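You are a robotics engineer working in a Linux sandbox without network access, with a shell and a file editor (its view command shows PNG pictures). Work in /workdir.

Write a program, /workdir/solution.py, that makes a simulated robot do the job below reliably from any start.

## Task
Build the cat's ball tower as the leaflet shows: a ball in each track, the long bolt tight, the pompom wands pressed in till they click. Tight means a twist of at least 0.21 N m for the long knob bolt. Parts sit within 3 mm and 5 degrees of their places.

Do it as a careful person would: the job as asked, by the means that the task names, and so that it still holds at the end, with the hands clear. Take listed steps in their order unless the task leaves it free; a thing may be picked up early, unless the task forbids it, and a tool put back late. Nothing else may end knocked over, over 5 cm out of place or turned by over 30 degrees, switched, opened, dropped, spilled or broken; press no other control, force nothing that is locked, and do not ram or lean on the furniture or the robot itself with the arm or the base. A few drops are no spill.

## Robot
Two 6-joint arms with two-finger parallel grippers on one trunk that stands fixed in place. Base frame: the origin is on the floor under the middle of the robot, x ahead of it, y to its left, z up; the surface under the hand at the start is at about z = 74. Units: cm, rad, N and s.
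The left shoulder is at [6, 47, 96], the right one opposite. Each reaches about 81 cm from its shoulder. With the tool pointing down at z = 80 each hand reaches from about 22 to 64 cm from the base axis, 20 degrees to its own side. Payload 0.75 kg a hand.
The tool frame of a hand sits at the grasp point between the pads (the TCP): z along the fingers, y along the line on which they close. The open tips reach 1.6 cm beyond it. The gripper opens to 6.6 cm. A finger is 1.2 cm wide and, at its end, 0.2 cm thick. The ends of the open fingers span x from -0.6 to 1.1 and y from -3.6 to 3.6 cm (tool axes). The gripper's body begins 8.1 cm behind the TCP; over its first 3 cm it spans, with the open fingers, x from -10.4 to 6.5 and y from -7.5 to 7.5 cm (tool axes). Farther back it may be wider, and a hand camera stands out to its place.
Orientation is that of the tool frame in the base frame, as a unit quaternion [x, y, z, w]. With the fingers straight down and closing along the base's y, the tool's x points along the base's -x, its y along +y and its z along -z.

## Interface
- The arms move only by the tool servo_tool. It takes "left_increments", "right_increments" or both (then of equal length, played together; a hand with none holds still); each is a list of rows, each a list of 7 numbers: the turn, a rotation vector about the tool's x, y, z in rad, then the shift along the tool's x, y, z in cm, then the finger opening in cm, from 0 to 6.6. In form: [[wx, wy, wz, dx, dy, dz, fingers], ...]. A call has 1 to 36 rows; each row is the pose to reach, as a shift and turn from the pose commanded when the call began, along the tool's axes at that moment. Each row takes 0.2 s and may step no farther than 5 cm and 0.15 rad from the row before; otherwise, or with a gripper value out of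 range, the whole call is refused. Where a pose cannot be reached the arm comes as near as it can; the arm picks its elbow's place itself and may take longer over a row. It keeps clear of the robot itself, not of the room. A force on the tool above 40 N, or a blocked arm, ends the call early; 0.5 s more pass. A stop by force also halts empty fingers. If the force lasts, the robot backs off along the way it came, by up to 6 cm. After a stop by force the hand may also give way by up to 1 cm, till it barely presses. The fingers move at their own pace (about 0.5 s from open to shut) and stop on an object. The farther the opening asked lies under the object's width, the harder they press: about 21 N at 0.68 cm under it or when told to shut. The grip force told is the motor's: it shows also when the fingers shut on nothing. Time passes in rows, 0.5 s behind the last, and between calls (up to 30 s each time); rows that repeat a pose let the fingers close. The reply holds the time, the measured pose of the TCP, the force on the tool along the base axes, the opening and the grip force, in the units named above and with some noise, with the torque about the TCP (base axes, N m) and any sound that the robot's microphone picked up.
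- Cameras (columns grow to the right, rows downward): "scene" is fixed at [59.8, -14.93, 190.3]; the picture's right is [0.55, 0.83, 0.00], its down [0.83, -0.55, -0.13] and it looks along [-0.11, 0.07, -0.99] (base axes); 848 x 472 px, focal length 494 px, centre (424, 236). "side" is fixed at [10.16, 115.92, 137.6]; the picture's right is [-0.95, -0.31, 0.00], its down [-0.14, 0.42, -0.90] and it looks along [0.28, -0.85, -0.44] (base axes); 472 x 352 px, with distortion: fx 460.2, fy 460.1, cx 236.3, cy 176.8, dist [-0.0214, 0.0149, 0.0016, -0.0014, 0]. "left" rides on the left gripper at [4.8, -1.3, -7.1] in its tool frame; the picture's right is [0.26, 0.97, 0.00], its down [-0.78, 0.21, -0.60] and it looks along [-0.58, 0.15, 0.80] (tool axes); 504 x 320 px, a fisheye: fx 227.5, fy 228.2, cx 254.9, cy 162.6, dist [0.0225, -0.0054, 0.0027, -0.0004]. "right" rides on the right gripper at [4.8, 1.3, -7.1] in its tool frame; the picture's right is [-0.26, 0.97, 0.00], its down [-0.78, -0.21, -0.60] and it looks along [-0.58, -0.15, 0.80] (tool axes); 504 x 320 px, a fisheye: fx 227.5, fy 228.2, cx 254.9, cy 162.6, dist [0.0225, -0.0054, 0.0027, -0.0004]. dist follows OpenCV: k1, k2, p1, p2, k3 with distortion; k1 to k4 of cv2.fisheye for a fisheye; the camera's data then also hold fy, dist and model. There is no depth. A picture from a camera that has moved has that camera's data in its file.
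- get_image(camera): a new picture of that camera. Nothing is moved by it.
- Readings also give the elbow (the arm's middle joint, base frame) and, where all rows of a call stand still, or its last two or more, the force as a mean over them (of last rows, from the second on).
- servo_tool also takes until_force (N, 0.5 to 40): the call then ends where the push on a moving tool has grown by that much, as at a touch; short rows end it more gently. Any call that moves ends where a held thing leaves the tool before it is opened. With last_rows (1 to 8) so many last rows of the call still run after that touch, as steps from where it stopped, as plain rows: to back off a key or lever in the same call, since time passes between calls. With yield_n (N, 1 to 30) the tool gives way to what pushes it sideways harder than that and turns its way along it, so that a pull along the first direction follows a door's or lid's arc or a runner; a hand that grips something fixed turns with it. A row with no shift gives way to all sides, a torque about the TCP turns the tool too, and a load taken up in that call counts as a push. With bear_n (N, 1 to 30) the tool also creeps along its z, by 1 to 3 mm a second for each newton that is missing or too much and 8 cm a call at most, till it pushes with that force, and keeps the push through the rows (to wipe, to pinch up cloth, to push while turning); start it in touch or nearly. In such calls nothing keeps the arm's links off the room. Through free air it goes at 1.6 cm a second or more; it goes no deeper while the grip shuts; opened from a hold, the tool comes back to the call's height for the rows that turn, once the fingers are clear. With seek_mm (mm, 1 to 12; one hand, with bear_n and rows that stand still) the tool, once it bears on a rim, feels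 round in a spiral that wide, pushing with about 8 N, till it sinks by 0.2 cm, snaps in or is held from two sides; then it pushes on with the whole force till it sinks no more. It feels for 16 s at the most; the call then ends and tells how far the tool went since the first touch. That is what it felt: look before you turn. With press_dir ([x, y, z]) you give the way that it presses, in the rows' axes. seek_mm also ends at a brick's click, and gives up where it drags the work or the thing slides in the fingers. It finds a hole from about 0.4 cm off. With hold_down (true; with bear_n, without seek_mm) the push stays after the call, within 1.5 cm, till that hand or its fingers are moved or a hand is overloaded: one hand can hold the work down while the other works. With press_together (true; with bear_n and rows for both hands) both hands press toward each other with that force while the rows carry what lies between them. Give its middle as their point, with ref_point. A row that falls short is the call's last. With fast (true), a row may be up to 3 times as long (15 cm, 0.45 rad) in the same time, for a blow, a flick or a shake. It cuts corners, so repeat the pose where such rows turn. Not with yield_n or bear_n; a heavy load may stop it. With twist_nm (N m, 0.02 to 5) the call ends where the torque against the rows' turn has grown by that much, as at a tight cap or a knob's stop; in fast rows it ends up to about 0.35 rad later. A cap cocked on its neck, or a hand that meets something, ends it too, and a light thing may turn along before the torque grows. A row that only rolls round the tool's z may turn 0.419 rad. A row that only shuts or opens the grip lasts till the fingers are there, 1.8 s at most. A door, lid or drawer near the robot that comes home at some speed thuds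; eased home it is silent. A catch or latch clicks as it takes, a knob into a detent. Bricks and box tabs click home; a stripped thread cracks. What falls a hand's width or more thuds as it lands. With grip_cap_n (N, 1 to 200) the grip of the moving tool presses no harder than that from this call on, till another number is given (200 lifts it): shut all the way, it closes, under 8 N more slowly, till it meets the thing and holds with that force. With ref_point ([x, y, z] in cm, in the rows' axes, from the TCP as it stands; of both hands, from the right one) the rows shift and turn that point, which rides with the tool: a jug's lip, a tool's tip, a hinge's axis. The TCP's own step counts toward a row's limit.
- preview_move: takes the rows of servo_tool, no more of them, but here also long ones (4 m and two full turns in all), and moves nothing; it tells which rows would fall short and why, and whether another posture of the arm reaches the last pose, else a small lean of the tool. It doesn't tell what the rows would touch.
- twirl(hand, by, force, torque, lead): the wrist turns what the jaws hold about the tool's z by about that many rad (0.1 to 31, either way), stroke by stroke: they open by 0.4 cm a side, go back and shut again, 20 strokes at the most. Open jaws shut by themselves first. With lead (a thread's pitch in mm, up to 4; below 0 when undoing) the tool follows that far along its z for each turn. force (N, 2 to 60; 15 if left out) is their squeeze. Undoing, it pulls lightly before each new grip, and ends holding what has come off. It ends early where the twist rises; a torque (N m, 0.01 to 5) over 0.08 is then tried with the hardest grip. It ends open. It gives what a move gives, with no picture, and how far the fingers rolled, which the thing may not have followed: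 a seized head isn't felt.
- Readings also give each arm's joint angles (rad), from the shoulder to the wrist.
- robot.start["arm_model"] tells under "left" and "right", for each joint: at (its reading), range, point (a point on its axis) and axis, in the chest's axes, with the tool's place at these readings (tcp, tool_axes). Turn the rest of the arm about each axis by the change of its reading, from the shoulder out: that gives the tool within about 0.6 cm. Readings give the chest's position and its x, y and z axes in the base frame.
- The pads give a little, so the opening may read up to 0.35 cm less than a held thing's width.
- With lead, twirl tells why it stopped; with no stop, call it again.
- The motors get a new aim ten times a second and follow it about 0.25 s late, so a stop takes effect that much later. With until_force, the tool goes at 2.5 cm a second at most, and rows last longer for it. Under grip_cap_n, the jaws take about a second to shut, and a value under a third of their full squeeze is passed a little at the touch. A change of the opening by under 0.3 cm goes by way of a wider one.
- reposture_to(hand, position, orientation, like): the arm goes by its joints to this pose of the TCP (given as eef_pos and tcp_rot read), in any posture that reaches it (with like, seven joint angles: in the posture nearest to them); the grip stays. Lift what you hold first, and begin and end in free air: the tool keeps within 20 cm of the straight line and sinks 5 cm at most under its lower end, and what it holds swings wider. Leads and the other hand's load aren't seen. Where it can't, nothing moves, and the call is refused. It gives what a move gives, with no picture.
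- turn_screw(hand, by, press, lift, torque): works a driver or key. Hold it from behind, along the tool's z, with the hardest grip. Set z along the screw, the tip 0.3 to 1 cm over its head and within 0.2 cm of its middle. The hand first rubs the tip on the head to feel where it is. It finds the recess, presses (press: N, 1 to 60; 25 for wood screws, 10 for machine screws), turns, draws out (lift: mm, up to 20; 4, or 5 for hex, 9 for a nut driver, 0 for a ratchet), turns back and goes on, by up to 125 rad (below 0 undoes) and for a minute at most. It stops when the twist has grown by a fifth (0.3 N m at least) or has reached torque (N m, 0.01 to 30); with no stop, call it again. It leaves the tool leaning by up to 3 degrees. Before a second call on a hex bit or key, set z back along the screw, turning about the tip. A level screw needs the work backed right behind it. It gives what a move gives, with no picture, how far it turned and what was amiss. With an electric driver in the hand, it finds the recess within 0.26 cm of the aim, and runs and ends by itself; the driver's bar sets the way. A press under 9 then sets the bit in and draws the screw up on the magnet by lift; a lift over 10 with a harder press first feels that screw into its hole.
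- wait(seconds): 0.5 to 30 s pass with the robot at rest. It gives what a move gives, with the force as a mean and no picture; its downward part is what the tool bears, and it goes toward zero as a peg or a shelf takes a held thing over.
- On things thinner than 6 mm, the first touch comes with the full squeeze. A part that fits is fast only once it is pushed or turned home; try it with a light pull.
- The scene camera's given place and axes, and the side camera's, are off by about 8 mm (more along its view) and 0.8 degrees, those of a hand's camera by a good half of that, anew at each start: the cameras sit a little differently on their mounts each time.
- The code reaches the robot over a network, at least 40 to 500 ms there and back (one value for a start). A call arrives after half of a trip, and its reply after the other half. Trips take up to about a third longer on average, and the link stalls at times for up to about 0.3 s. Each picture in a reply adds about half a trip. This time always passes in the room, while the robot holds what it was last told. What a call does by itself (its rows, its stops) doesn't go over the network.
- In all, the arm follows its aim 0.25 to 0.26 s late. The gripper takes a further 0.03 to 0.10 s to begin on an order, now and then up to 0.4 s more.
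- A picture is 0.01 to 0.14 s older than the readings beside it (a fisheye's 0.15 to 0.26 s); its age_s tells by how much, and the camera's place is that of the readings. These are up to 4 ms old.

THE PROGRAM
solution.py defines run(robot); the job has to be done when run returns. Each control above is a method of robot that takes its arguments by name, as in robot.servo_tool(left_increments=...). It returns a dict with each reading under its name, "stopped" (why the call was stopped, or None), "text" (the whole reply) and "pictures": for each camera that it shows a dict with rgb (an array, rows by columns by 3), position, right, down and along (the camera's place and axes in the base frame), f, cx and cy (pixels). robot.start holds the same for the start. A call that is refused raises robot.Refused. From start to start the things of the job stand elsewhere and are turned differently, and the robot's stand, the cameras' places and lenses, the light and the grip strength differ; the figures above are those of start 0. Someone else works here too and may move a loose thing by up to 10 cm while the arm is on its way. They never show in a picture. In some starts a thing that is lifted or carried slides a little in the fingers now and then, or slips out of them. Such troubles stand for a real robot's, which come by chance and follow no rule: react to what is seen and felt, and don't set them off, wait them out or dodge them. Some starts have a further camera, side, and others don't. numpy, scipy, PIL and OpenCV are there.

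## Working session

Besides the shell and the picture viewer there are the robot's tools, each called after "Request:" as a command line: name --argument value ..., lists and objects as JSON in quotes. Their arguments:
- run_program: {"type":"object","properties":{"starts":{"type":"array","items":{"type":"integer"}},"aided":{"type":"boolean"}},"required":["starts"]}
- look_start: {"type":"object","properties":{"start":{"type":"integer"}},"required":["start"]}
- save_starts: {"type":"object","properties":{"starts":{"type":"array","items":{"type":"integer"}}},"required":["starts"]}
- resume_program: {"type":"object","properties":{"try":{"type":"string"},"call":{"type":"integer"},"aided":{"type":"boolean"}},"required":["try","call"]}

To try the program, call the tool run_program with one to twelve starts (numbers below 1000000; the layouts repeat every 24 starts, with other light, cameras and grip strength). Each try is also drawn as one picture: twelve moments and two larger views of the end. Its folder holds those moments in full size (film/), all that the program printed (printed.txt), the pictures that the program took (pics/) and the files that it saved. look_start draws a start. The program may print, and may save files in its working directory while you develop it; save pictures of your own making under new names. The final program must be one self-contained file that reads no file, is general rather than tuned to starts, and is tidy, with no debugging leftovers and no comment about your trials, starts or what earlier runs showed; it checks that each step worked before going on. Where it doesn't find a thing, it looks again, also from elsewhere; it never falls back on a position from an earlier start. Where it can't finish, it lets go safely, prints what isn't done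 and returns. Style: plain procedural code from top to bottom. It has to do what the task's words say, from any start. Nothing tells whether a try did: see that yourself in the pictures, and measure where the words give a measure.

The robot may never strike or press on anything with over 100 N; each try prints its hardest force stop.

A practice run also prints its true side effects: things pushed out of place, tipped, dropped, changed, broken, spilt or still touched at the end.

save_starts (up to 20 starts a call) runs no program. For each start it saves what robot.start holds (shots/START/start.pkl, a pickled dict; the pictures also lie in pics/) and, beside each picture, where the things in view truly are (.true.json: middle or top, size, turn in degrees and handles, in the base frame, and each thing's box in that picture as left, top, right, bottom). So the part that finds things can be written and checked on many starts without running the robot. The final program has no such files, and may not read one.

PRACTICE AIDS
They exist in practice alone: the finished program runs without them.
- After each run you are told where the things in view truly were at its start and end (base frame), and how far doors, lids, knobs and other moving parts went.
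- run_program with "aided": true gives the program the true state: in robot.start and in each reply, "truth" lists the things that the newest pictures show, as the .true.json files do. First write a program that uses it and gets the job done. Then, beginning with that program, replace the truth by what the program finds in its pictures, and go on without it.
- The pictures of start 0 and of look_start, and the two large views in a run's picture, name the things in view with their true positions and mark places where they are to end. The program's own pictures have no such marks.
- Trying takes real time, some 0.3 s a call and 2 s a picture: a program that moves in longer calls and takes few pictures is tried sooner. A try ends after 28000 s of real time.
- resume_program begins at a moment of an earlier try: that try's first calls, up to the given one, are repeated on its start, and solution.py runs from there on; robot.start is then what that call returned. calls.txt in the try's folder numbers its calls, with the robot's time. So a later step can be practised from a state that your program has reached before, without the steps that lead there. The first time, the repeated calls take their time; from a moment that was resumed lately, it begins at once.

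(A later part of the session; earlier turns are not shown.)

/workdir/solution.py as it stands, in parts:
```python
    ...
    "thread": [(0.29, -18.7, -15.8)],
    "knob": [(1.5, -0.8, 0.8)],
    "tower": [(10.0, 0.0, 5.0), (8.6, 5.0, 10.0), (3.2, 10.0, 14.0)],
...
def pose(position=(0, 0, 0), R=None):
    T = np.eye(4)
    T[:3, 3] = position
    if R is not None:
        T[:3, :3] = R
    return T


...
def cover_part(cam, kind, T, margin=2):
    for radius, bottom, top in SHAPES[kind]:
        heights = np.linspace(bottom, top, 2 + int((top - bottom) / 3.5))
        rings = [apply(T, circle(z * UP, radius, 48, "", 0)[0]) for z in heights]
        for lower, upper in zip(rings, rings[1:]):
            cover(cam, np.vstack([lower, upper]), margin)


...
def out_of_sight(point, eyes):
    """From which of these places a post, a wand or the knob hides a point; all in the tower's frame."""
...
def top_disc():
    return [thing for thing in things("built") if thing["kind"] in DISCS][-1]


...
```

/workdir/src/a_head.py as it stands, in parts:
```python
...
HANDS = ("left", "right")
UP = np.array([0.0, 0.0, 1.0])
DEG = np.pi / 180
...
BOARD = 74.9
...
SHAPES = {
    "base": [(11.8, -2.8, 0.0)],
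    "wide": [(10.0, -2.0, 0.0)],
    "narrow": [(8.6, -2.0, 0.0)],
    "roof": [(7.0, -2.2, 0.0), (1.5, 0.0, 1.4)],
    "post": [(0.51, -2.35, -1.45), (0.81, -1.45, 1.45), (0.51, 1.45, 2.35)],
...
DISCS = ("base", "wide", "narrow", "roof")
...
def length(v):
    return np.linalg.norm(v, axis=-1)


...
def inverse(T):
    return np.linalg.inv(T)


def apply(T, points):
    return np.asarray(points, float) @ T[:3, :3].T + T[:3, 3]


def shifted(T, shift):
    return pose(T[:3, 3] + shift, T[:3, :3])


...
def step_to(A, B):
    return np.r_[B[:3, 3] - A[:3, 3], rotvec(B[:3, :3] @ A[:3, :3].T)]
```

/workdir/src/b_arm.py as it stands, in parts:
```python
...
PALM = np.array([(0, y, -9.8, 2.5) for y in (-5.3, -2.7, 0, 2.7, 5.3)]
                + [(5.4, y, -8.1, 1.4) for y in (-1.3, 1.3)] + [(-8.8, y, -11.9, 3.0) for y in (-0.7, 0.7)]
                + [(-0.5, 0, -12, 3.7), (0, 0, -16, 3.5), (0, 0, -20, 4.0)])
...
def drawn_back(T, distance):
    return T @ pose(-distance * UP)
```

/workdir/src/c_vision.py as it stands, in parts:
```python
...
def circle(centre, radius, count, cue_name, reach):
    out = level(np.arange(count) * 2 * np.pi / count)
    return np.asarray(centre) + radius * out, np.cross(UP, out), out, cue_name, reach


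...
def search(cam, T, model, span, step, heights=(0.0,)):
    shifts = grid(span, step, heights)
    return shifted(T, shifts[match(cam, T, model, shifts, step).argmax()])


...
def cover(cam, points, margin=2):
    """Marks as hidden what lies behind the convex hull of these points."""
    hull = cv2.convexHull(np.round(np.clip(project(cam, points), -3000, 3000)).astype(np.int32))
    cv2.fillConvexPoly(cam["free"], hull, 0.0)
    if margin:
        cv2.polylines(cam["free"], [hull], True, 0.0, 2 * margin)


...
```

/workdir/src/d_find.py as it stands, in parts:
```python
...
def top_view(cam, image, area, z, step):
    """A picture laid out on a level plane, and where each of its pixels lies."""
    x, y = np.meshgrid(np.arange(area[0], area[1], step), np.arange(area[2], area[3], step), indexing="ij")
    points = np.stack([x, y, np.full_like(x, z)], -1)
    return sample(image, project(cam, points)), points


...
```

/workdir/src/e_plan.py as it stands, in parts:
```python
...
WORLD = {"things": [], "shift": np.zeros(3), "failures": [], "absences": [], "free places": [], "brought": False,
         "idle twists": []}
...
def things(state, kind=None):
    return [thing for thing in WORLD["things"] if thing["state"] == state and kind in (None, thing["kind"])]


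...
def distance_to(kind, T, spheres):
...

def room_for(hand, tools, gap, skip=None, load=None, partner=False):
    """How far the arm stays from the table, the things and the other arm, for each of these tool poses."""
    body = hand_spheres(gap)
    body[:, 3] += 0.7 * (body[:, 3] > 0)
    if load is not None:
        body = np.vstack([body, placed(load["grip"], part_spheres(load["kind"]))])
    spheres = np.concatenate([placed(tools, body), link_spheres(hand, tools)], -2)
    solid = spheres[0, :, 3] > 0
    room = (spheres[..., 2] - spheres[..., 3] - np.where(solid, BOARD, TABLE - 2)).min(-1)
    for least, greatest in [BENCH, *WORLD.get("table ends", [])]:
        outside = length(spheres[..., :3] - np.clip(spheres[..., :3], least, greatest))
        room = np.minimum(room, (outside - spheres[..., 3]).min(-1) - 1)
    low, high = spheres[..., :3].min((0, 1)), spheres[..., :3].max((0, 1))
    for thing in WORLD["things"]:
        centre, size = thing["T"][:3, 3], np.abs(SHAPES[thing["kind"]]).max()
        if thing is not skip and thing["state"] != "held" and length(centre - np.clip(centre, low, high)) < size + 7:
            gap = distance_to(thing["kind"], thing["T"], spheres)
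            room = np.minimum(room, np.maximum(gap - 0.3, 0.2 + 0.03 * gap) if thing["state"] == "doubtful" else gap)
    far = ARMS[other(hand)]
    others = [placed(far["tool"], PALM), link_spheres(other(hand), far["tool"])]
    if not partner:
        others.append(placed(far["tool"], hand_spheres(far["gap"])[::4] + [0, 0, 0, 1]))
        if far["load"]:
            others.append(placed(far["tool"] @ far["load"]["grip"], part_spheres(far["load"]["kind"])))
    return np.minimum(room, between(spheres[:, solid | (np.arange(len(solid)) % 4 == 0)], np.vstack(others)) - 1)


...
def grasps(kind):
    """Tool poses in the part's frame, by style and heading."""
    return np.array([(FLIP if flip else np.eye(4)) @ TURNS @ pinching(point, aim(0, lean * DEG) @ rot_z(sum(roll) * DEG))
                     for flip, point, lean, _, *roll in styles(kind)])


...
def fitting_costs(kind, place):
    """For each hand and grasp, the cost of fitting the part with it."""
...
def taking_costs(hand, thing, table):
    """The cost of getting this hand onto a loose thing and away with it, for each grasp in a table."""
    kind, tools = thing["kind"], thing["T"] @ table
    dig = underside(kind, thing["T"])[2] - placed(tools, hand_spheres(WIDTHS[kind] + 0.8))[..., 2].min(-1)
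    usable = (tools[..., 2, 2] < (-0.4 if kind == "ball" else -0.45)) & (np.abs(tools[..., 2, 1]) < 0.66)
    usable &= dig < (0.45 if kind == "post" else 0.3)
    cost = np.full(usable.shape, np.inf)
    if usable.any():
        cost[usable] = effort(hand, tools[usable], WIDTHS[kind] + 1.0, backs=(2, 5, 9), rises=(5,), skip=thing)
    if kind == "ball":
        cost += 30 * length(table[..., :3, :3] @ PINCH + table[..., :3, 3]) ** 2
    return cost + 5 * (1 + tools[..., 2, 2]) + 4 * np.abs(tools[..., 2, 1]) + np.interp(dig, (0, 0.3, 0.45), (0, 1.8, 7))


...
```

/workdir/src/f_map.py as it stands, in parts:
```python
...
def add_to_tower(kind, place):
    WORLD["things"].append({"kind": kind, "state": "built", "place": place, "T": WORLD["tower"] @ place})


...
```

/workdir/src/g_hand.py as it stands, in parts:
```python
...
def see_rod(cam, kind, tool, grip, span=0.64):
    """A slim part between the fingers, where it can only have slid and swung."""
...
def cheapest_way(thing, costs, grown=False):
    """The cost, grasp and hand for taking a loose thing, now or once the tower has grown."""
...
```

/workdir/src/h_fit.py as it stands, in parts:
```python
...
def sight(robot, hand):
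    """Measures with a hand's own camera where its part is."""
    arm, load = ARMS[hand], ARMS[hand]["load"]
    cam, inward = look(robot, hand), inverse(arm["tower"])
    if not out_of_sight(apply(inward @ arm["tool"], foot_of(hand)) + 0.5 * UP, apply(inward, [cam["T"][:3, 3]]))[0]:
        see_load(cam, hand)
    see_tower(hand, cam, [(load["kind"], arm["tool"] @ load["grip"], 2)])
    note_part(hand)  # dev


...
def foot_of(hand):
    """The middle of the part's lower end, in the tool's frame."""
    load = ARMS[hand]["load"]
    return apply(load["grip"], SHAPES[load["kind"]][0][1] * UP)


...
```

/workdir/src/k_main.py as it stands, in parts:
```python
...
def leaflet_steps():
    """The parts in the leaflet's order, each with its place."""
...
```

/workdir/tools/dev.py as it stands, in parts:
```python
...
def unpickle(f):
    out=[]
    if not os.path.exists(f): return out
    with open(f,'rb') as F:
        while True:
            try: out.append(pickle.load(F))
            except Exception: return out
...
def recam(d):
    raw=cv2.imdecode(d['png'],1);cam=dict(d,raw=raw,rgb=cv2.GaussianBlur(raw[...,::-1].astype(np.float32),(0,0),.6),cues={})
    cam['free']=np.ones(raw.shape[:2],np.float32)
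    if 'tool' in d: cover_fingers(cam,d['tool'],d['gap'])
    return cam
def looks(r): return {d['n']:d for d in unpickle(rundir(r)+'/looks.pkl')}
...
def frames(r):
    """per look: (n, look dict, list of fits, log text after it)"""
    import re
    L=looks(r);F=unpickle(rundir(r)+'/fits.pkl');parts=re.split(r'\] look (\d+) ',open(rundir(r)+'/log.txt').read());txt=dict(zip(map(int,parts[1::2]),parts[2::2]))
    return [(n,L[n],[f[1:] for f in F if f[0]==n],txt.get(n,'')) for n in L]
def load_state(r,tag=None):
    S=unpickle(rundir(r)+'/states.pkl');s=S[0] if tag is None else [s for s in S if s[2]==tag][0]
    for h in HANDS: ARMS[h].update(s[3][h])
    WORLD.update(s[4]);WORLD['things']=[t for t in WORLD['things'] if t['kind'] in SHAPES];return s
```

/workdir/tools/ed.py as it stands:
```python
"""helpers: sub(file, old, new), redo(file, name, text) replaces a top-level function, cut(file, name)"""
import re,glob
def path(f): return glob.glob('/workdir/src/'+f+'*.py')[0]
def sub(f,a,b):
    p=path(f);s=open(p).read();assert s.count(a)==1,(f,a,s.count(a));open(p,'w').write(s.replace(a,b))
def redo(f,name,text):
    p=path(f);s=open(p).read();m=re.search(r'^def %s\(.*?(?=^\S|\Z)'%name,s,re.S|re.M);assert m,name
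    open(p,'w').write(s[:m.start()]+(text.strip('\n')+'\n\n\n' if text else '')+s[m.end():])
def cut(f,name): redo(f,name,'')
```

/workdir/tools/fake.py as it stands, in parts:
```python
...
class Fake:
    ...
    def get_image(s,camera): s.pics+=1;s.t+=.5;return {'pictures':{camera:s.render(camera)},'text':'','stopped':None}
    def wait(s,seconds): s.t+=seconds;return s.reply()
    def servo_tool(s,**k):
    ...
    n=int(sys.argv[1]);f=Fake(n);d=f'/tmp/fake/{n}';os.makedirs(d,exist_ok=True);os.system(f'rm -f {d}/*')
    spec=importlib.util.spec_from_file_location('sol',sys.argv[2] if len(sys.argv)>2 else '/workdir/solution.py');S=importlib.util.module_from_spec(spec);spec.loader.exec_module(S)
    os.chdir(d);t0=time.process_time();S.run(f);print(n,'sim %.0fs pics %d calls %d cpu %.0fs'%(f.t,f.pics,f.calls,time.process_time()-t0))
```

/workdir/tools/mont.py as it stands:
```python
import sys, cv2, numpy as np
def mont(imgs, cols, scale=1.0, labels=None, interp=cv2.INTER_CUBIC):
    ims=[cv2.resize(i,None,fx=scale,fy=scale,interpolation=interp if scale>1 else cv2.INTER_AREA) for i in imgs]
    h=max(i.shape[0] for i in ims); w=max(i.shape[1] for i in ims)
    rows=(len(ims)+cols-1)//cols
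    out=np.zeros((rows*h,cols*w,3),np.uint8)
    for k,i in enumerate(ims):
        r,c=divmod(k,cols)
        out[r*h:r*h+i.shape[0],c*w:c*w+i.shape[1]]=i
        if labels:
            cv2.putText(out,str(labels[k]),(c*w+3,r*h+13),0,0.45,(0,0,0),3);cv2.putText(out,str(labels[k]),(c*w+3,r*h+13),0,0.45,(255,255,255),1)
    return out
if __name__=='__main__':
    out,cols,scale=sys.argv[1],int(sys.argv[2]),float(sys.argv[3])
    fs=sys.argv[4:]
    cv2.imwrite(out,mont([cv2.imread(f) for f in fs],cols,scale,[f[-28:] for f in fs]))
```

View /workdir/v/a.png

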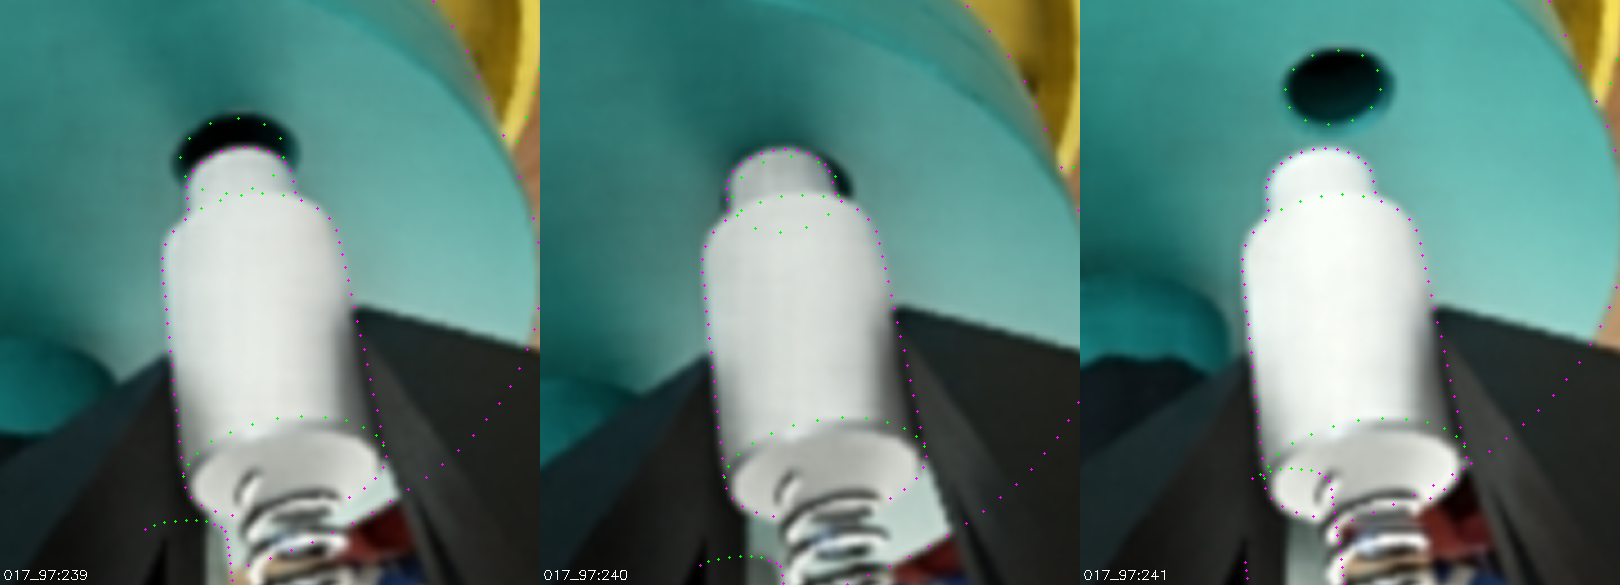

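```bash
cd /workdir && sed -n '/^def cover(/,/^def cover_arm/p' src/c_vision.py; cat > tools/t.py <<'E'
from dev import *
import re
A=[]
for r in sorted(glob.glob('runs/01[67]_*')):
    Fr=frames(r)
    for i,(n,d,fits,txt) in enumerate(Fr[:-1]):
        m=re.search(r'lower .*/(\S+)\n',txt)
        n2,d2,f2,t2=Fr[i+1]
        f=[x for x in f2 if x[0] in('post','wand')]
        if m and f and ('threaded' in t2 or 'error' in t2) and f[0][3] is not None:
            kind,T,q,prior=f[0][:4];left=float(m.group(1))/10
            cam=recam(d2);tool=d2['tool'];grip=inverse(tool)@prior
            T0,q0=see_rod(cam,kind,tool,grip)
            foot=apply(prior,SHAPES[kind][0][1]*UP)
            cover(cam,apply(prior,np.vstack([circle((SHAPES[kind][0][1]+z)*UP,0.55,12,'',0)[0] for z in (-.1,0.3)])),2)
            T1,q1=see_rod(cam,kind,tool,grip)
            e=[(length(step_to(prior,X)[3:])/DEG,(apply(X,SHAPES[kind][0][1]*UP)-foot)[2],qq) for X,qq in((T0,q0),(T1,q1))]
            A.append((left,*e[0],*e[1]))
            if max(e[0][0],e[1][0])>5 or abs(e[0][1]-e[1][1])>.15 or ('error' in t2 and left<.25): print(r[5:],n2,kind,left,'OK' if 'threaded' in t2 else 'err',np.array(e).ravel())
A=np.array(A);print(len(A),np.percentile(A[A[:,0]<.2],[5,50,95],axis=0))
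E
python3 tools/t.py
```

```text
def cover(cam, points, margin=2):
    """Marks as hidden what lies behind the convex hull of these points."""
    hull = cv2.convexHull(np.round(np.clip(project(cam, points), -3000, 3000)).astype(np.int32))
    cv2.fillConvexPoly(cam["free"], hull, 0.0)
    if margin:
        cv2.polylines(cam["free"], [hull], True, 0.0, 2 * margin)


def cover_spheres(cam, spheres, margin):
    eye = cam["T"][:3, 3]
    for *centre, radius in spheres:
        if unit(centre - eye) @ cam["T"][:3, 2] > 0.2:
            cover(cam, sphere_edge(np.array(centre), radius + margin, eye, "")[0], 0)


def cover_part(cam, kind, T, margin=2):
    for radius, bottom, top in SHAPES[kind]:
        heights = np.linspace(bottom, top, 2 + int((top - bottom) / 3.5))
        rings = [apply(T, circle(z * UP, radius, 48, "", 0)[0]) for z in heights]
        for lower, upper in zip(rings, rings[1:]):
            cover(cam, np.vstack([lower, upper]), margin)


def cover_arm(cam, hand, margin):
016_start72 14 post 0.04 OK [ 2.28 -0.    0.73  5.28 -0.02  0.87]
016_start72 79 post 0.04 OK [7.81 0.02 0.7  8.04 0.02 0.85]
016_start72 116 post -0.1 OK [5.91 0.06 0.68 6.13 0.06 0.83]
016_start72 126 post 0.03 OK [ 1.02  0.02  0.6   7.89 -0.01  0.8 ]
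016_start78 169 post -0.03 err [ 8.21 -0.    0.68  7.72 -0.01  0.77]
016_start78 172 post 0.54 err [ 0.15  0.01  0.71  7.36 -0.08  0.79]
016_start78 175 post 0.04 OK [ 3.43 -0.04  0.65  5.82 -0.05  0.76]
016_start79 32 post -0.09 OK [ 0.93  0.07  0.83  5.53 -0.03  1.05]
016_start79 234 wand 0.5700000000000001 err [5.76 0.02 0.37 0.06 0.   0.44]
016_start79 251 wand 0.02 err [3.39 0.11 0.65 3.18 0.11 0.81]
016_start79 266 wand 0.03 err [3.55 0.21 0.49 2.09 0.03 0.53]
016_start83 167 post -0.06 OK [ 2.4   0.05  0.62  7.33 -0.07  0.72]
016_start86 92 post -0.03 OK [ 6.07 -0.26  0.53  6.65 -0.25  0.64]
016_start86 153 post 0.03 OK [ 1.1   0.02  0.69  6.4  -0.    0.78]
016_start87 14 post -0.15 OK [ 4.73 -0.13  0.82  6.26 -0.1   0.92]
016_start87 35 post 0.02 OK [ 5.31  0.14  0.78  1.21 -0.01  0.85]
016_start89 244 wand 0.02 err [11.41 -0.1   0.53  0.8  -0.    0.58]
016_start91 34 post 0.01 OK [6.25 0.18 0.64 2.69 0.09 0.7 ]
016_start91 116 post -0.24 OK [ 1.23 -0.07  0.69  5.07 -0.08  0.73]
016_start91 217 wand 0.01 err [10.17 -0.13  0.48  0.75  0.01  0.62]
016_start92 23 post -0.03 OK [4.93 0.14 0.62 5.88 0.18 0.71]
016_start92 110 post -0.18 OK [1.41 0.08 0.61 6.58 0.06 0.72]
016_start92 226 wand -0.15 err [ 4.53  0.    0.48  3.53 -0.02  0.55]
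016_start92 229 wand 0.27999999999999997 err [6.09 0.11 0.56 4.56 0.07 0.54]
016_start92 232 wand -0.08 err [3.87 0.06 0.52 1.11 0.04 0.61]
016_start95 32 post -0.06999999999999999 OK [3.99 0.13 0.64 5.18 0.13 0.68]
016_start95 124 post 0.02 OK [ 4.56 -0.06  0.66  5.94 -0.19  0.76]
017_start100 23 post 0.01 OK [6.25 0.09 0.64 1.96 0.02 0.72]
017_start100 219 wand 0.03 OK [11.41  0.17  0.66  1.16  0.02  0.65]
017_start108 264 wand -0.03 err [25.4   0.    0.62  0.3  -0.02  0.68]
017_start108 267 wand 0.44000000000000006 err [3.17 0.03 0.63 5.46 0.03 0.51]
017_start108 270 wand -0.02 err [31.14  0.01  0.66  0.47 -0.    0.63]
017_start108 283 wand 0.03 err [18.35  0.27  0.75  0.86  0.01  0.62]
017_start108 287 wand 0.04 OK [10.87  0.1   0.72  0.83 -0.01  0.66]
017_start109 32 post 0.01 OK [ 6.63  0.13  0.65  0.78 -0.01  0.84]
017_start109 178 post 0.03 OK [ 5.23  0.13  0.67  5.52 -0.08  0.77]
017_start109 274 wand 0.0 OK [ 8.04  0.06  0.77  2.52 -0.    0.69]
017_start111 73 post -0.1 OK [ 5.26 -0.08  0.81  6.39 -0.06  0.97]
017_start112 73 post 0.01 err [ 2.9   0.12  0.72  5.84 -0.04  0.88]
017_start117 109 post 0.03 OK [6.02 0.08 0.7  3.79 0.07 0.71]
017_start118 23 post -0.02 OK [ 1.38  0.05  0.69  6.82 -0.13  0.8 ]
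017_start118 74 post -0.06 OK [ 0.4   0.02  0.72  7.95 -0.09  0.78]
017_start118 115 post 0.04 OK [ 9.47  0.13  0.66  2.08 -0.02  0.76]
017_start118 124 post 0.0 err [17.22  0.11  0.66  0.38 -0.17  0.68]
017_start118 241 wand -0.09 err [24.79  0.08  0.56  2.81  0.11  0.53]
017_start118 247 wand -0.04 err [25.5   0.03  0.59  1.72  0.05  0.51]
017_start97 217 wand -0.13999999999999999 err [18.77  0.02  0.5   0.38 -0.    0.53]
017_start97 224 wand -0.09 err [25.32 -0.01  0.73  3.59  0.01  0.6 ]
017_start97 233 wand -0.04 err [18.48 -0.06  0.71  0.32 -0.01  0.57]
017_start97 245 wand -0.09 err [19.61  0.01  0.58  1.25  0.05  0.56]
017_start97 253 wand 0.04 OK [ 6.87  0.13  0.63  0.49 -0.03  0.69]
017_start99 120 post -0.13 OK [ 8.72  0.15  0.75  3.96 -0.15  0.86]
307 [[-0.15  0.34 -0.08  0.49  0.3  -0.1   0.57]
 [-0.02  1.34 -0.    0.66  1.29 -0.    0.77]
 [ 0.04  9.57  0.13  0.78  5.84  0.05  0.89]]
```

```bash
cd /workdir && python3 - <<'E'
import sys;sys.path.insert(0,'tools')
from ed import *
sub('h','''    if not out_of_sight(apply(inward @ arm["tool"], foot_of(hand)) + 0.5 * UP, apply(inward, [cam["T"][:3, 3]]))[0]:
''','''    foot = apply(inward @ arm["tool"], foot_of(hand))
    if foot[2] < top_disc()["place"][2, 3] - 0.15:
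        cover_part(cam, "sunk end", arm["tool"] @ pose(foot_of(hand), load["grip"][:3, :3]))
    if not out_of_sight(foot + 0.5 * UP, apply(inward, [cam["T"][:3, 3]]))[0]:
''')
sub('a','''    "knob": [''','''    "sunk end": [(0.55, -0.1, 0.3)],
    "knob": [''')
from dev import *
M=unpickle('runs/017_start117/moves.pkl')
calls=[{a:(np.round(b,5).tolist() if 'incr' in a else b) for a,b in m[2].items()} for m in M if 709<=m[0]<=714]
open('solution.py','w').write('CALLS=%r\n'%calls+'''
def show(robot,tag):
    r=robot.get_image(camera="side") if "side" in CAMS else None
    r=robot.get_image(camera="scene")
    print(tag,[(t["name"][:6],t["centre"],t["tilt"]) for t in r["truth"] if any(k in t["name"] for k in ("roof","narrow","wide"))])
CAMS=[]
def run(robot):
    try:
        robot.get_image(camera="side");CAMS.append("side")
    except Exception: pass
    show(robot,708)
    robot.wait(seconds=5)
    show(robot,"wait")
    for i,k in enumerate(CALLS):
        robot.servo_tool(**k)
        if i in (0,1,4,5): show(robot,709+i)
''')
E
grep -n -A4 "^def foot_of" src/h_fit.py
```

```text
181:def foot_of(hand):
182-    """The middle of the part's lower end, in the tool's frame."""
183-    load = ARMS[hand]["load"]
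184-    return apply(load["grip"], SHAPES[load["kind"]][0][1] * UP)
185-
```

Request:
resume_program --try "017_start117" --call 708 --aided true

```text
start 117: the program ran to its end; ended at 1353 s after 20 calls; force stops 0; side effects: none; picture: runs/018_start117/film.png
truly, at the start (base frame, cm): ball tower base middle [52.5, -16.0, 75.4], turned -90.0 degrees; wide ball track middle [54.2, 16.1, 75.9], turned 0.0 degrees; narrow ball track middle [58.0, -51.3, 75.9], turned -90.0 degrees; tower roof middle [41.5, -38.8, 76.7], turned -90.0 degrees; tower post middle [43.0, 38.1, 76.4], turned -9.0 degrees; tower post middle [42.0, 34.0, 76.4], turned 34.0 degrees; tower post middle [44.5, 32.3, 74.8], turned 31.0 degrees; tower post middle [40.7, 5.7, 77.3], turned -9.0 degrees; tower post middle [37.6, 33.9, 76.4], turned -60.0 degrees; tower post middle [31.1, 4.4, 74.8], turned 155.0 degrees; tower post middle [69.3, 8.6, 76.4], turned -112.0 degrees; tower post middle [32.1, 32.9, 76.4], turned 126.0 degrees; tower post middle [34.7, -7.9, 76.4], turned -157.0 degrees; cat ball middle [62.4, -0.8, 76.7], turned -8.0 degrees; cat ball middle [56.0, 2.3, 76.9], turned 90.0 degrees; cat ball middle [31.8, 22.0, 75.8], turned -91.0 degrees
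truly, at the end (base frame, cm): ball tower base middle [52.5, -16.0, 75.4], turned -90.0 degrees; wide ball track middle [52.5, -16.0, 80.8], turned 29.0 degrees; narrow ball track middle [53.0, -16.8, 86.1], turned -92.0 degrees; tower roof middle [54.2, -17.5, 92.1], turned -93.0 degrees; tower post middle [52.4, -15.1, 89.1], turned 157.0 degrees; tower post middle [51.5, -18.4, 83.4], turned 157.0 degrees; tower post middle [51.4, -13.8, 83.3], turned 148.0 degrees; tower post middle [54.9, -16.0, 78.3], turned -6.0 degrees; tower post middle [51.3, -18.0, 78.3], turned -130.0 degrees; tower post middle [55.9, -17.3, 88.3], turned -62.0 degrees; tower post middle [52.0, -19.4, 88.3], turned 38.0 degrees; tower post middle [55.1, -16.4, 83.4], turned 66.0 degrees; tower post middle [51.3, -13.9, 78.3], turned 113.0 degrees; cat ball middle [47.9, -23.9, 77.1], turned 10.0 degrees; cat ball middle [56.2, -22.5, 86.1], turned -94.0 degrees; long knob bolt middle [58.5, -51.1, 75.9], turned 140.0 degrees
708 [('wide b', [52.5, -14.4, 81.2], 2), ('narrow', [53.8, -15.7, 86.6], 15), ('tower ', [55.5, -16.6, 92.5], 16)]
wait [('wide b', [52.6, -14.7, 81.2], 3), ('narrow', [53.9, -15.8, 86.6], 13), ('tower ', [55.7, -16.4, 92.5], 16)]
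709 [('wide b', [52.5, -16.0, 80.8], 0), ('narrow', [53.0, -16.8, 86.1], 11), ('tower ', [54.2, -17.5, 92.1], 11)]
710 [('wide b', [52.5, -16.0, 80.8], 0), ('narrow', [53.0, -16.8, 86.1], 11), ('tower ', [54.2, -17.5, 92.1], 11)]
713 [('wide b', [52.5, -16.0, 80.8], 0), ('narrow', [53.0, -16.8, 86.1], 11), ('tower ', [54.2, -17.5, 92.1], 11)]
714 [('wide b', [52.5, -16.0, 80.8], 0), ('narrow', [53.0, -16.8, 86.1], 11), ('tower ', [54.2, -17.5, 92.1], 11)]
```

```bash
cd /workdir; ls runs/018_start117/pics | head; cat > tools/t.py <<'E'
from dev import *
for c,name,k,cmd,r in unpickle('runs/017_start117/moves.pkl'):
    if 685<=c<=710 and r.get('truth'): print(c,r['right_eef_pos'],[(t["name"][:6],t["centre"],t["tilt"]) for t in r["truth"] if any(k in t["name"] for k in ("roof","narrow","wide"))])
P=sorted(glob.glob('runs/018_start117/pics/*.png'))
a=[p for p in P if 'side' in p];b=[p for p in P if 'scene' in p]
ims=[cv2.resize(cv2.imread(b[0])[170:420,220:500],None,fx=3,fy=3,interpolation=cv2.INTER_CUBIC)]
if a: ims.append(cv2.resize(cv2.imread(a[0]),(1000,750),interpolation=cv2.INTER_CUBIC))
cv2.imwrite('v/a.png',np.hstack(ims))
E
python3 tools/t.py | uniq -f4
```

```text
768_right.json
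768_right.png
769_side.json
769_side.png
770_side.json
770_side.png
771_scene.json
771_scene.png
773_side.json
773_side.png
685 [3.02, -23.8, 105.86] [('wide b', [52.5, -16.0, 80.8], 0), ('narrow', [52.5, -16.0, 85.8], 0), ('tower ', [52.5, -16.0, 91.6], 0)]
693 [59.26, -27.59, 77.4] [('wide b', [52.5, -15.1, 81.0], 0), ('narrow', [53.3, -16.1, 86.7], 25), ('tower ', [54.5, -18.2, 92.0], 25)]
695 [59.47, -27.63, 77.08] [('wide b', [52.5, -15.0, 81.0], 0), ('narrow', [53.4, -16.2, 86.8], 28), ('tower ', [54.8, -18.6, 91.9], 28)]
696 [59.47, -27.59, 77.01] [('wide b', [52.5, -15.0, 81.0], 0), ('narrow', [53.4, -16.2, 86.8], 29), ('tower ', [54.8, -18.6, 91.9], 29)]
697 [59.27, -27.5, 76.94] [('wide b', [52.5, -14.9, 81.1], 0), ('narrow', [53.4, -16.1, 86.8], 29), ('tower ', [54.8, -18.6, 91.9], 29)]
698 [59.46, -27.52, 76.52] [('wide b', [52.4, -14.8, 81.1], 0), ('narrow', [53.5, -16.2, 86.8], 32), ('tower ', [55.1, -18.9, 91.8], 32)]
699 [59.58, -27.5, 76.29] [('wide b', [52.4, -14.7, 81.1], 0), ('narrow', [53.6, -16.3, 86.9], 34), ('tower ', [55.2, -19.1, 91.7], 34)]
700 [59.69, -27.47, 75.96] [('wide b', [52.4, -14.7, 81.1], 0), ('narrow', [53.6, -16.3, 86.9], 36), ('tower ', [55.3, -19.3, 91.6], 36)]
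701 [59.79, -27.49, 75.77] [('wide b', [52.4, -14.6, 81.1], 0), ('narrow', [53.7, -16.4, 86.9], 38), ('tower ', [55.5, -19.5, 91.5], 38)]
702 [60.01, -27.43, 75.77] [('wide b', [52.4, -14.6, 81.1], 1), ('narrow', [53.8, -16.3, 86.9], 38), ('tower ', [55.6, -19.5, 91.5], 38)]
703 [60.17, -27.37, 75.77] [('wide b', [52.4, -14.5, 81.1], 1), ('narrow', [53.8, -16.3, 86.9], 39), ('tower ', [55.7, -19.4, 91.5], 38)]
704 [60.22, -27.34, 75.8] [('wide b', [52.4, -14.4, 81.1], 1), ('narrow', [53.8, -16.3, 87.0], 39), ('tower ', [55.8, -19.4, 91.5], 39)]
705 [60.23, -27.38, 75.81] [('wide b', [52.4, -14.4, 81.1], 1), ('narrow', [53.9, -16.3, 87.0], 39), ('tower ', [55.8, -19.4, 91.5], 39)]
707 [60.12, -27.43, 80.46] [('wide b', [52.4, -14.4, 81.2], 2), ('narrow', [53.7, -15.7, 86.6], 15), ('tower ', [55.4, -16.6, 92.5], 16)]
709 [55.81, -52.95, 80.23] [('wide b', [53.5, -18.2, 81.3], 31), ('narrow', [56.7, -23.9, 85.4], 75), ('tower ', [64.4, -31.0, 79.8], 127)]
710 [56.01, -52.66, 76.64] [('wide b', [53.6, -18.2, 81.3], 31), ('narrow', [56.7, -23.8, 85.4], 74), ('tower ', [64.4, -31.0, 79.8], 127)]
```

View /workdir/v/a.png

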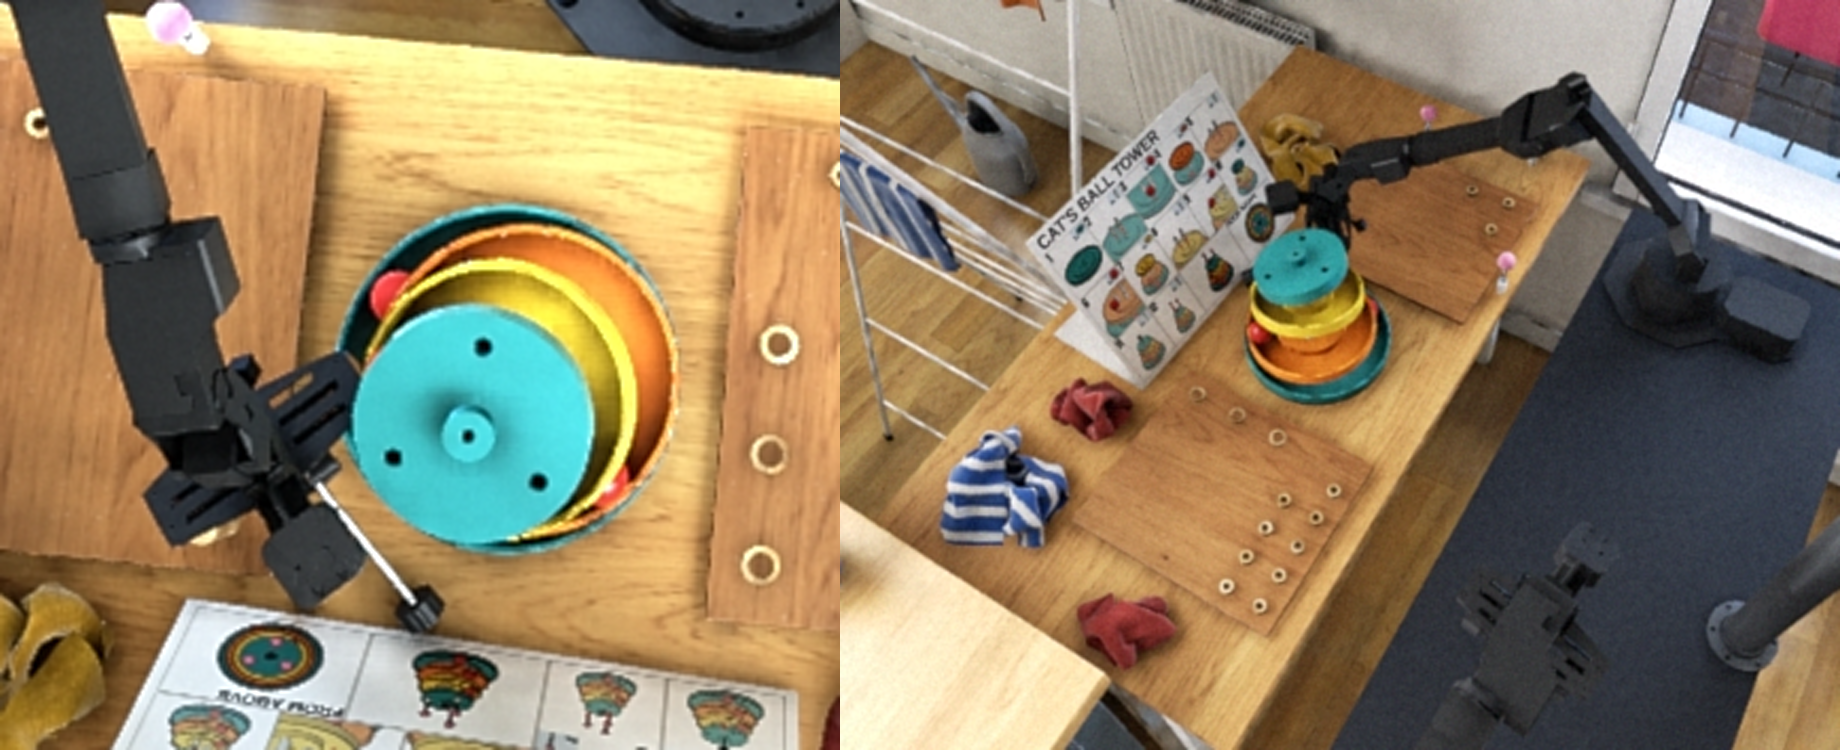

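```bash
cd /workdir && python3 - <<'E'
import sys;sys.path.insert(0,'tools')
from ed import *
sub('b','''                + [(5.4, y, -8.1, 1.4)''','''                + [(x, y, -9.0, 1.0) for x in (-1.4, 1.4) for y in (-6.8, 6.8)]
                + [(5.4, y, -8.1, 1.4)''')
sub('e','''            gap = distance_to(thing["kind"], thing["T"], spheres)
''','''            tippy = thing["state"] != "loose" and thing["kind"] in DISCS[1:] + ("tower",)
            gap = distance_to(thing["kind"], thing["T"], spheres + np.outer(solid, [0, 0, 0, berth]) if tippy else spheres)
''')
sub('e','''def room_for(hand, tools, gap, skip=None, load=None, partner=False):
    """How far the arm stays from the table, the things and the other arm, for each of these tool poses."""''','''def room_for(hand, tools, gap, skip=None, load=None, partner=False, berth=0.0):
    """How far the arm stays from the table, the things and the other arm, for each of these tool poses.

    The berth is added round the tower's upper discs, which tip at a touch.
    """''')
sub('e','backs=(2, 5, 9), rises=(5,), skip=thing)','backs=(2, 5, 9), rises=(5,), skip=thing, berth=1.0)')
E
cat > tools/t.py <<'E'
from dev import *
seen=set()
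for r in sorted(glob.glob('runs/01[5-7]_*'),key=lambda r:(int(r.split('start')[1])%24,-int(r[5:8]))):
    l=int(r.split('start')[1])%24
    tags=[s[2] for s in unpickle(r+'/states.pkl')]
    if l in seen or 0 not in tags: continue
    s=load_state(r,0)
    if not things('loose','bolt'): continue
    seen.add(l);bolt=things('loose','bolt')[0];steps=leaflet_steps()
    WORLD['things']=[t for t in WORLD['things'] if t['state']!='doubtful']
    W=[s for s in unpickle(r+'/states.pkl') if s[2]==1][0][4]
    WORLD['things']+=[dict(t,T=shifted(t['T'],(WORLD['tower']-W['tower'])[:3,3])) for t in W['things'] if t['kind']=='tube' and t['state']=='fixed']
    zero={h:np.zeros(grasps('bolt').shape[:2]) for h in HANDS};out=[]
    for i,(k,p) in enumerate([(None,None)]+steps[:15]):
        if k: add_to_tower(k,p)
        if k in DISCS: WORLD['things']=[t for t in WORLD['things'] if not(t['kind']==k and t['state']=='loose')]
        if i in(0,5,10,15):
            c,g,h=cheapest_way(bolt,zero);out.append('%s%.0f/%.1f'%(h[0],c,min(room_for(h,np.array([drawn_back(bolt['T']@g,b) for b in (0,2,5)]),1.6,skip=bolt,berth=1).min(),9)))
    print(l,r[5:],*out,'final %.0f'%cheapest_way(bolt,fitting_costs('bolt',steps[15][1]))[0])
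E
python3 tools/t.py
```

```text
0 016_start72 r2/0.9 r2/0.9 r2/1.1 r2/1.1 final 9
1 017_start97 l12/0.8 linf/-24.2 linf/-24.2 linf/-24.2 final inf
2 017_start98 r5/0.6 r5/0.7 r5/0.7 r5/0.7 final 15
3 017_start99 r3/0.8 r4/0.6 r4/0.6 r4/0.6 final 17
4 017_start100 r0/2.5 r1/1.7 r1/1.7 r1/1.7 final 7
5 015_start53 r0/2.7 r0/2.7 r0/2.7 r0/2.7 final 8
6 016_start78 r0/1.9 r0/1.5 r1/1.0 r1/1.0 final 14
7 016_start79 r1/2.1 r1/2.1 r0/2.4 r0/2.4 final 7
8 015_start56 r0/2.0 r0/2.0 r0/2.0 r0/2.0 final 10
9 017_start105 r0/1.6 r0/1.6 r0/1.6 r0/1.6 final 13
10 016_start82 r3/1.1 r6/0.6 r6/0.6 r6/0.6 final 18
11 016_start83 r3/1.9 r3/1.2 r3/1.2 r3/1.2 final 16
12 017_start108 r5/1.4 r5/1.4 r5/1.4 r5/1.4 final 14
13 015_start61 r6/1.5 r25/-0.1 r25/-0.1 linf/-24.3 final inf
14 017_start110 r3/1.2 r3/1.2 r3/1.2 r3/1.2 final 12
15 017_start111 r1/1.3 r2/0.5 r3/0.5 r3/0.5 final 12
16 017_start112 r10/0.6 r10/0.6 r10/0.6 r10/0.6 final 23
17 016_start89 r3/0.8 r11/0.2 r11/0.2 r11/0.2 final 24
18 015_start66 r0/2.7 r1/1.9 r1/1.7 r1/1.7 final 13
19 016_start91 r3/1.3 r25/-0.3 linf/-24.1 linf/-24.1 final inf
20 016_start92 r0/2.0 r0/2.0 r0/2.6 r0/2.6 final 5
21 017_start117 r5/0.3 r10/0.2 linf/-24.1 linf/-24.1 final inf
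22 017_start118 r0/2.7 r0/2.7 r0/2.7 r0/2.7 final 5
23 016_start95 r0/2.3 r0/2.0 r0/2.0 r0/2.0 final 13
```

```bash
cd /workdir && sed -n 1,23p src/d_find.py; cat >> src/d_find.py <<'E'
def bare_room(cam, area, points):
    """How far these points on the table lie from anything that does not look like plain wood."""
    light = np.log(cv2.GaussianBlur(cam["rgb"], (0, 0), 1.2) + 25)
    red, green, blue = np.moveaxis(light, -1, 0)
    change = np.hypot(*(length(np.gradient(light, axis=axis)) for axis in (0, 1)))
    plain = (change < 0.075) & (red > green + 0.05) & (red < green + 0.65) & (green > blue + 0.08) & (cam["free"] > 0.5)
    plain = top_view(cam, ndimage.minimum_filter(plain, 2).astype(np.float32), area, BOARD, 0.5) > 0.5
    room = 0.5 * ndimage.distance_transform_edt(np.pad(plain, 1))
    return ndimage.map_coordinates(room, np.moveaxis((points[..., :2] - area[[0, 2]]) / 0.5 + 1, -1, 0), order=1)


E
cat > tools/t.py <<'E'
from dev import *
ims=[]
for r in '017_97 015_49 017_109 015_61 016_89 016_91 017_117 015_69 017_98 016_82 017_112 016_72'.split():
    s=load_state(r,1);L=looks(r);d=[d for d in L.values() if d['hand']=='scene'][1];cam=recam(d);area=WORLD['area']
    P=np.stack(np.meshgrid(np.arange(area[0],area[1],.25),np.arange(area[2],area[3],.25),indexing='ij'),-1)
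    im=top_view(cam,cam['rgb'],area,BOARD,.25)[...,::-1].clip(0,255).astype(np.uint8).copy()
    R=bare_room(cam,area,P)
    im[(R>2.5)&(R<2.8)]=(0,255,0);im[R<.2]//=2
    cv2.putText(im,r,(3,12),0,.45,(255,255,255),1);ims.append(im[:180,:488])
cv2.imwrite('v/a.png',np.vstack([np.hstack(ims[i:i+3]) for i in range(0,12,3)]))
E
python3 tools/t.py
```

```text
# ---------------------------------------------------------------- finding things

# What stands out on each thing: its cue, its radius, its place on the thing's axis and how much it has to stand out.
MARKS = {"ball": ("red", BALL, 0, 0.25), "wand": ("pink", POMPOM, POMPOM_HEIGHT, 0.35), "bolt": ("dark", 1.2, 0, 0.25),
         "post": ("white", 1.0, 0, 0.2)}
LYING = {"post": (0.8, 0.0), "wand": (1.25, 4 * DEG), "bolt": (1.5, 4 * DEG)}


def top_view(cam, image, area, z, step):
    """A picture laid out on a level plane, and where each of its pixels lies."""
    x, y = np.meshgrid(np.arange(area[0], area[1], step), np.arange(area[2], area[3], step), indexing="ij")
    points = np.stack([x, y, np.full_like(x, z)], -1)
    return sample(image, project(cam, points)), points


def around(centre, reach):
    return np.array([centre[0] - reach, centre[0] + reach, centre[1] - reach, centre[1] + reach])


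def inside(area, point):
    return area[0] <= point[0] <= area[1] and area[2] <= point[1] <= area[3]

Traceback (most recent call last):
  File "/workdir/tools/t.py", line 6, in <module>
    im=top_view(cam,cam['rgb'],area,BOARD,.25)[...,::-1].clip(0,255).astype(np.uint8).copy()
       ~~~~~~~~~~~~~~~~~~~~~~~~~~~~~~~~~~~~~~~^^^^^^^^^^
TypeError: tuple indices must be integers or slices, not tuple
```

View /workdir/v/a.png

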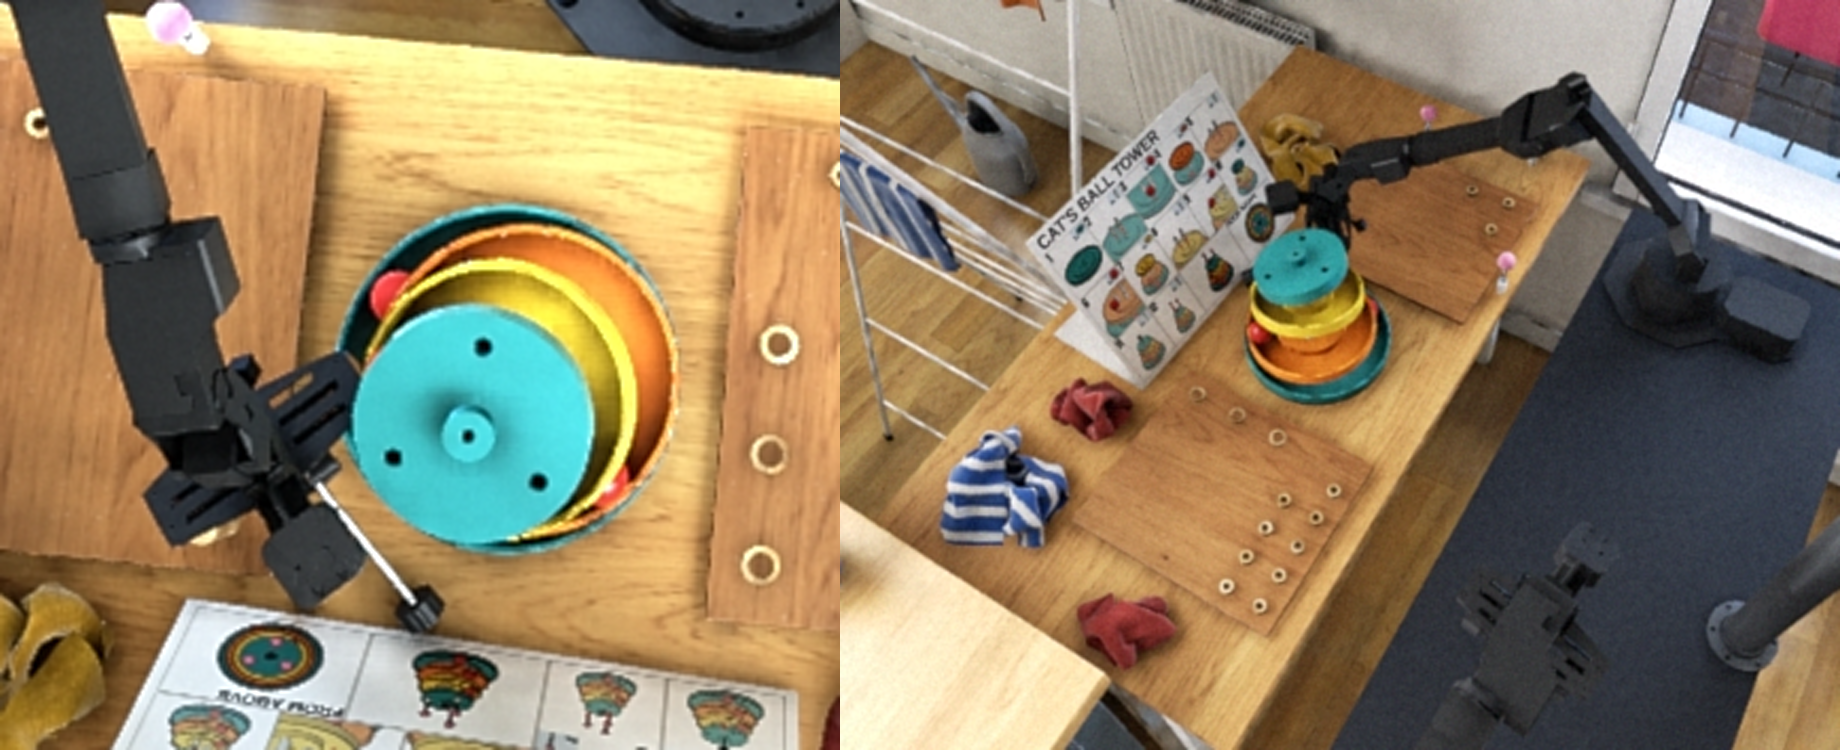

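```bash
cd /workdir && sed -i 's/area, BOARD, 0.5) > 0.5/area, BOARD, 0.5)[0] > 0.5/' src/d_find.py; sed -i 's/BOARD,.25)\[/BOARD,.25)[0][/' tools/t.py; rm v/a.png; python3 tools/t.py
```

```text
(no output)
```

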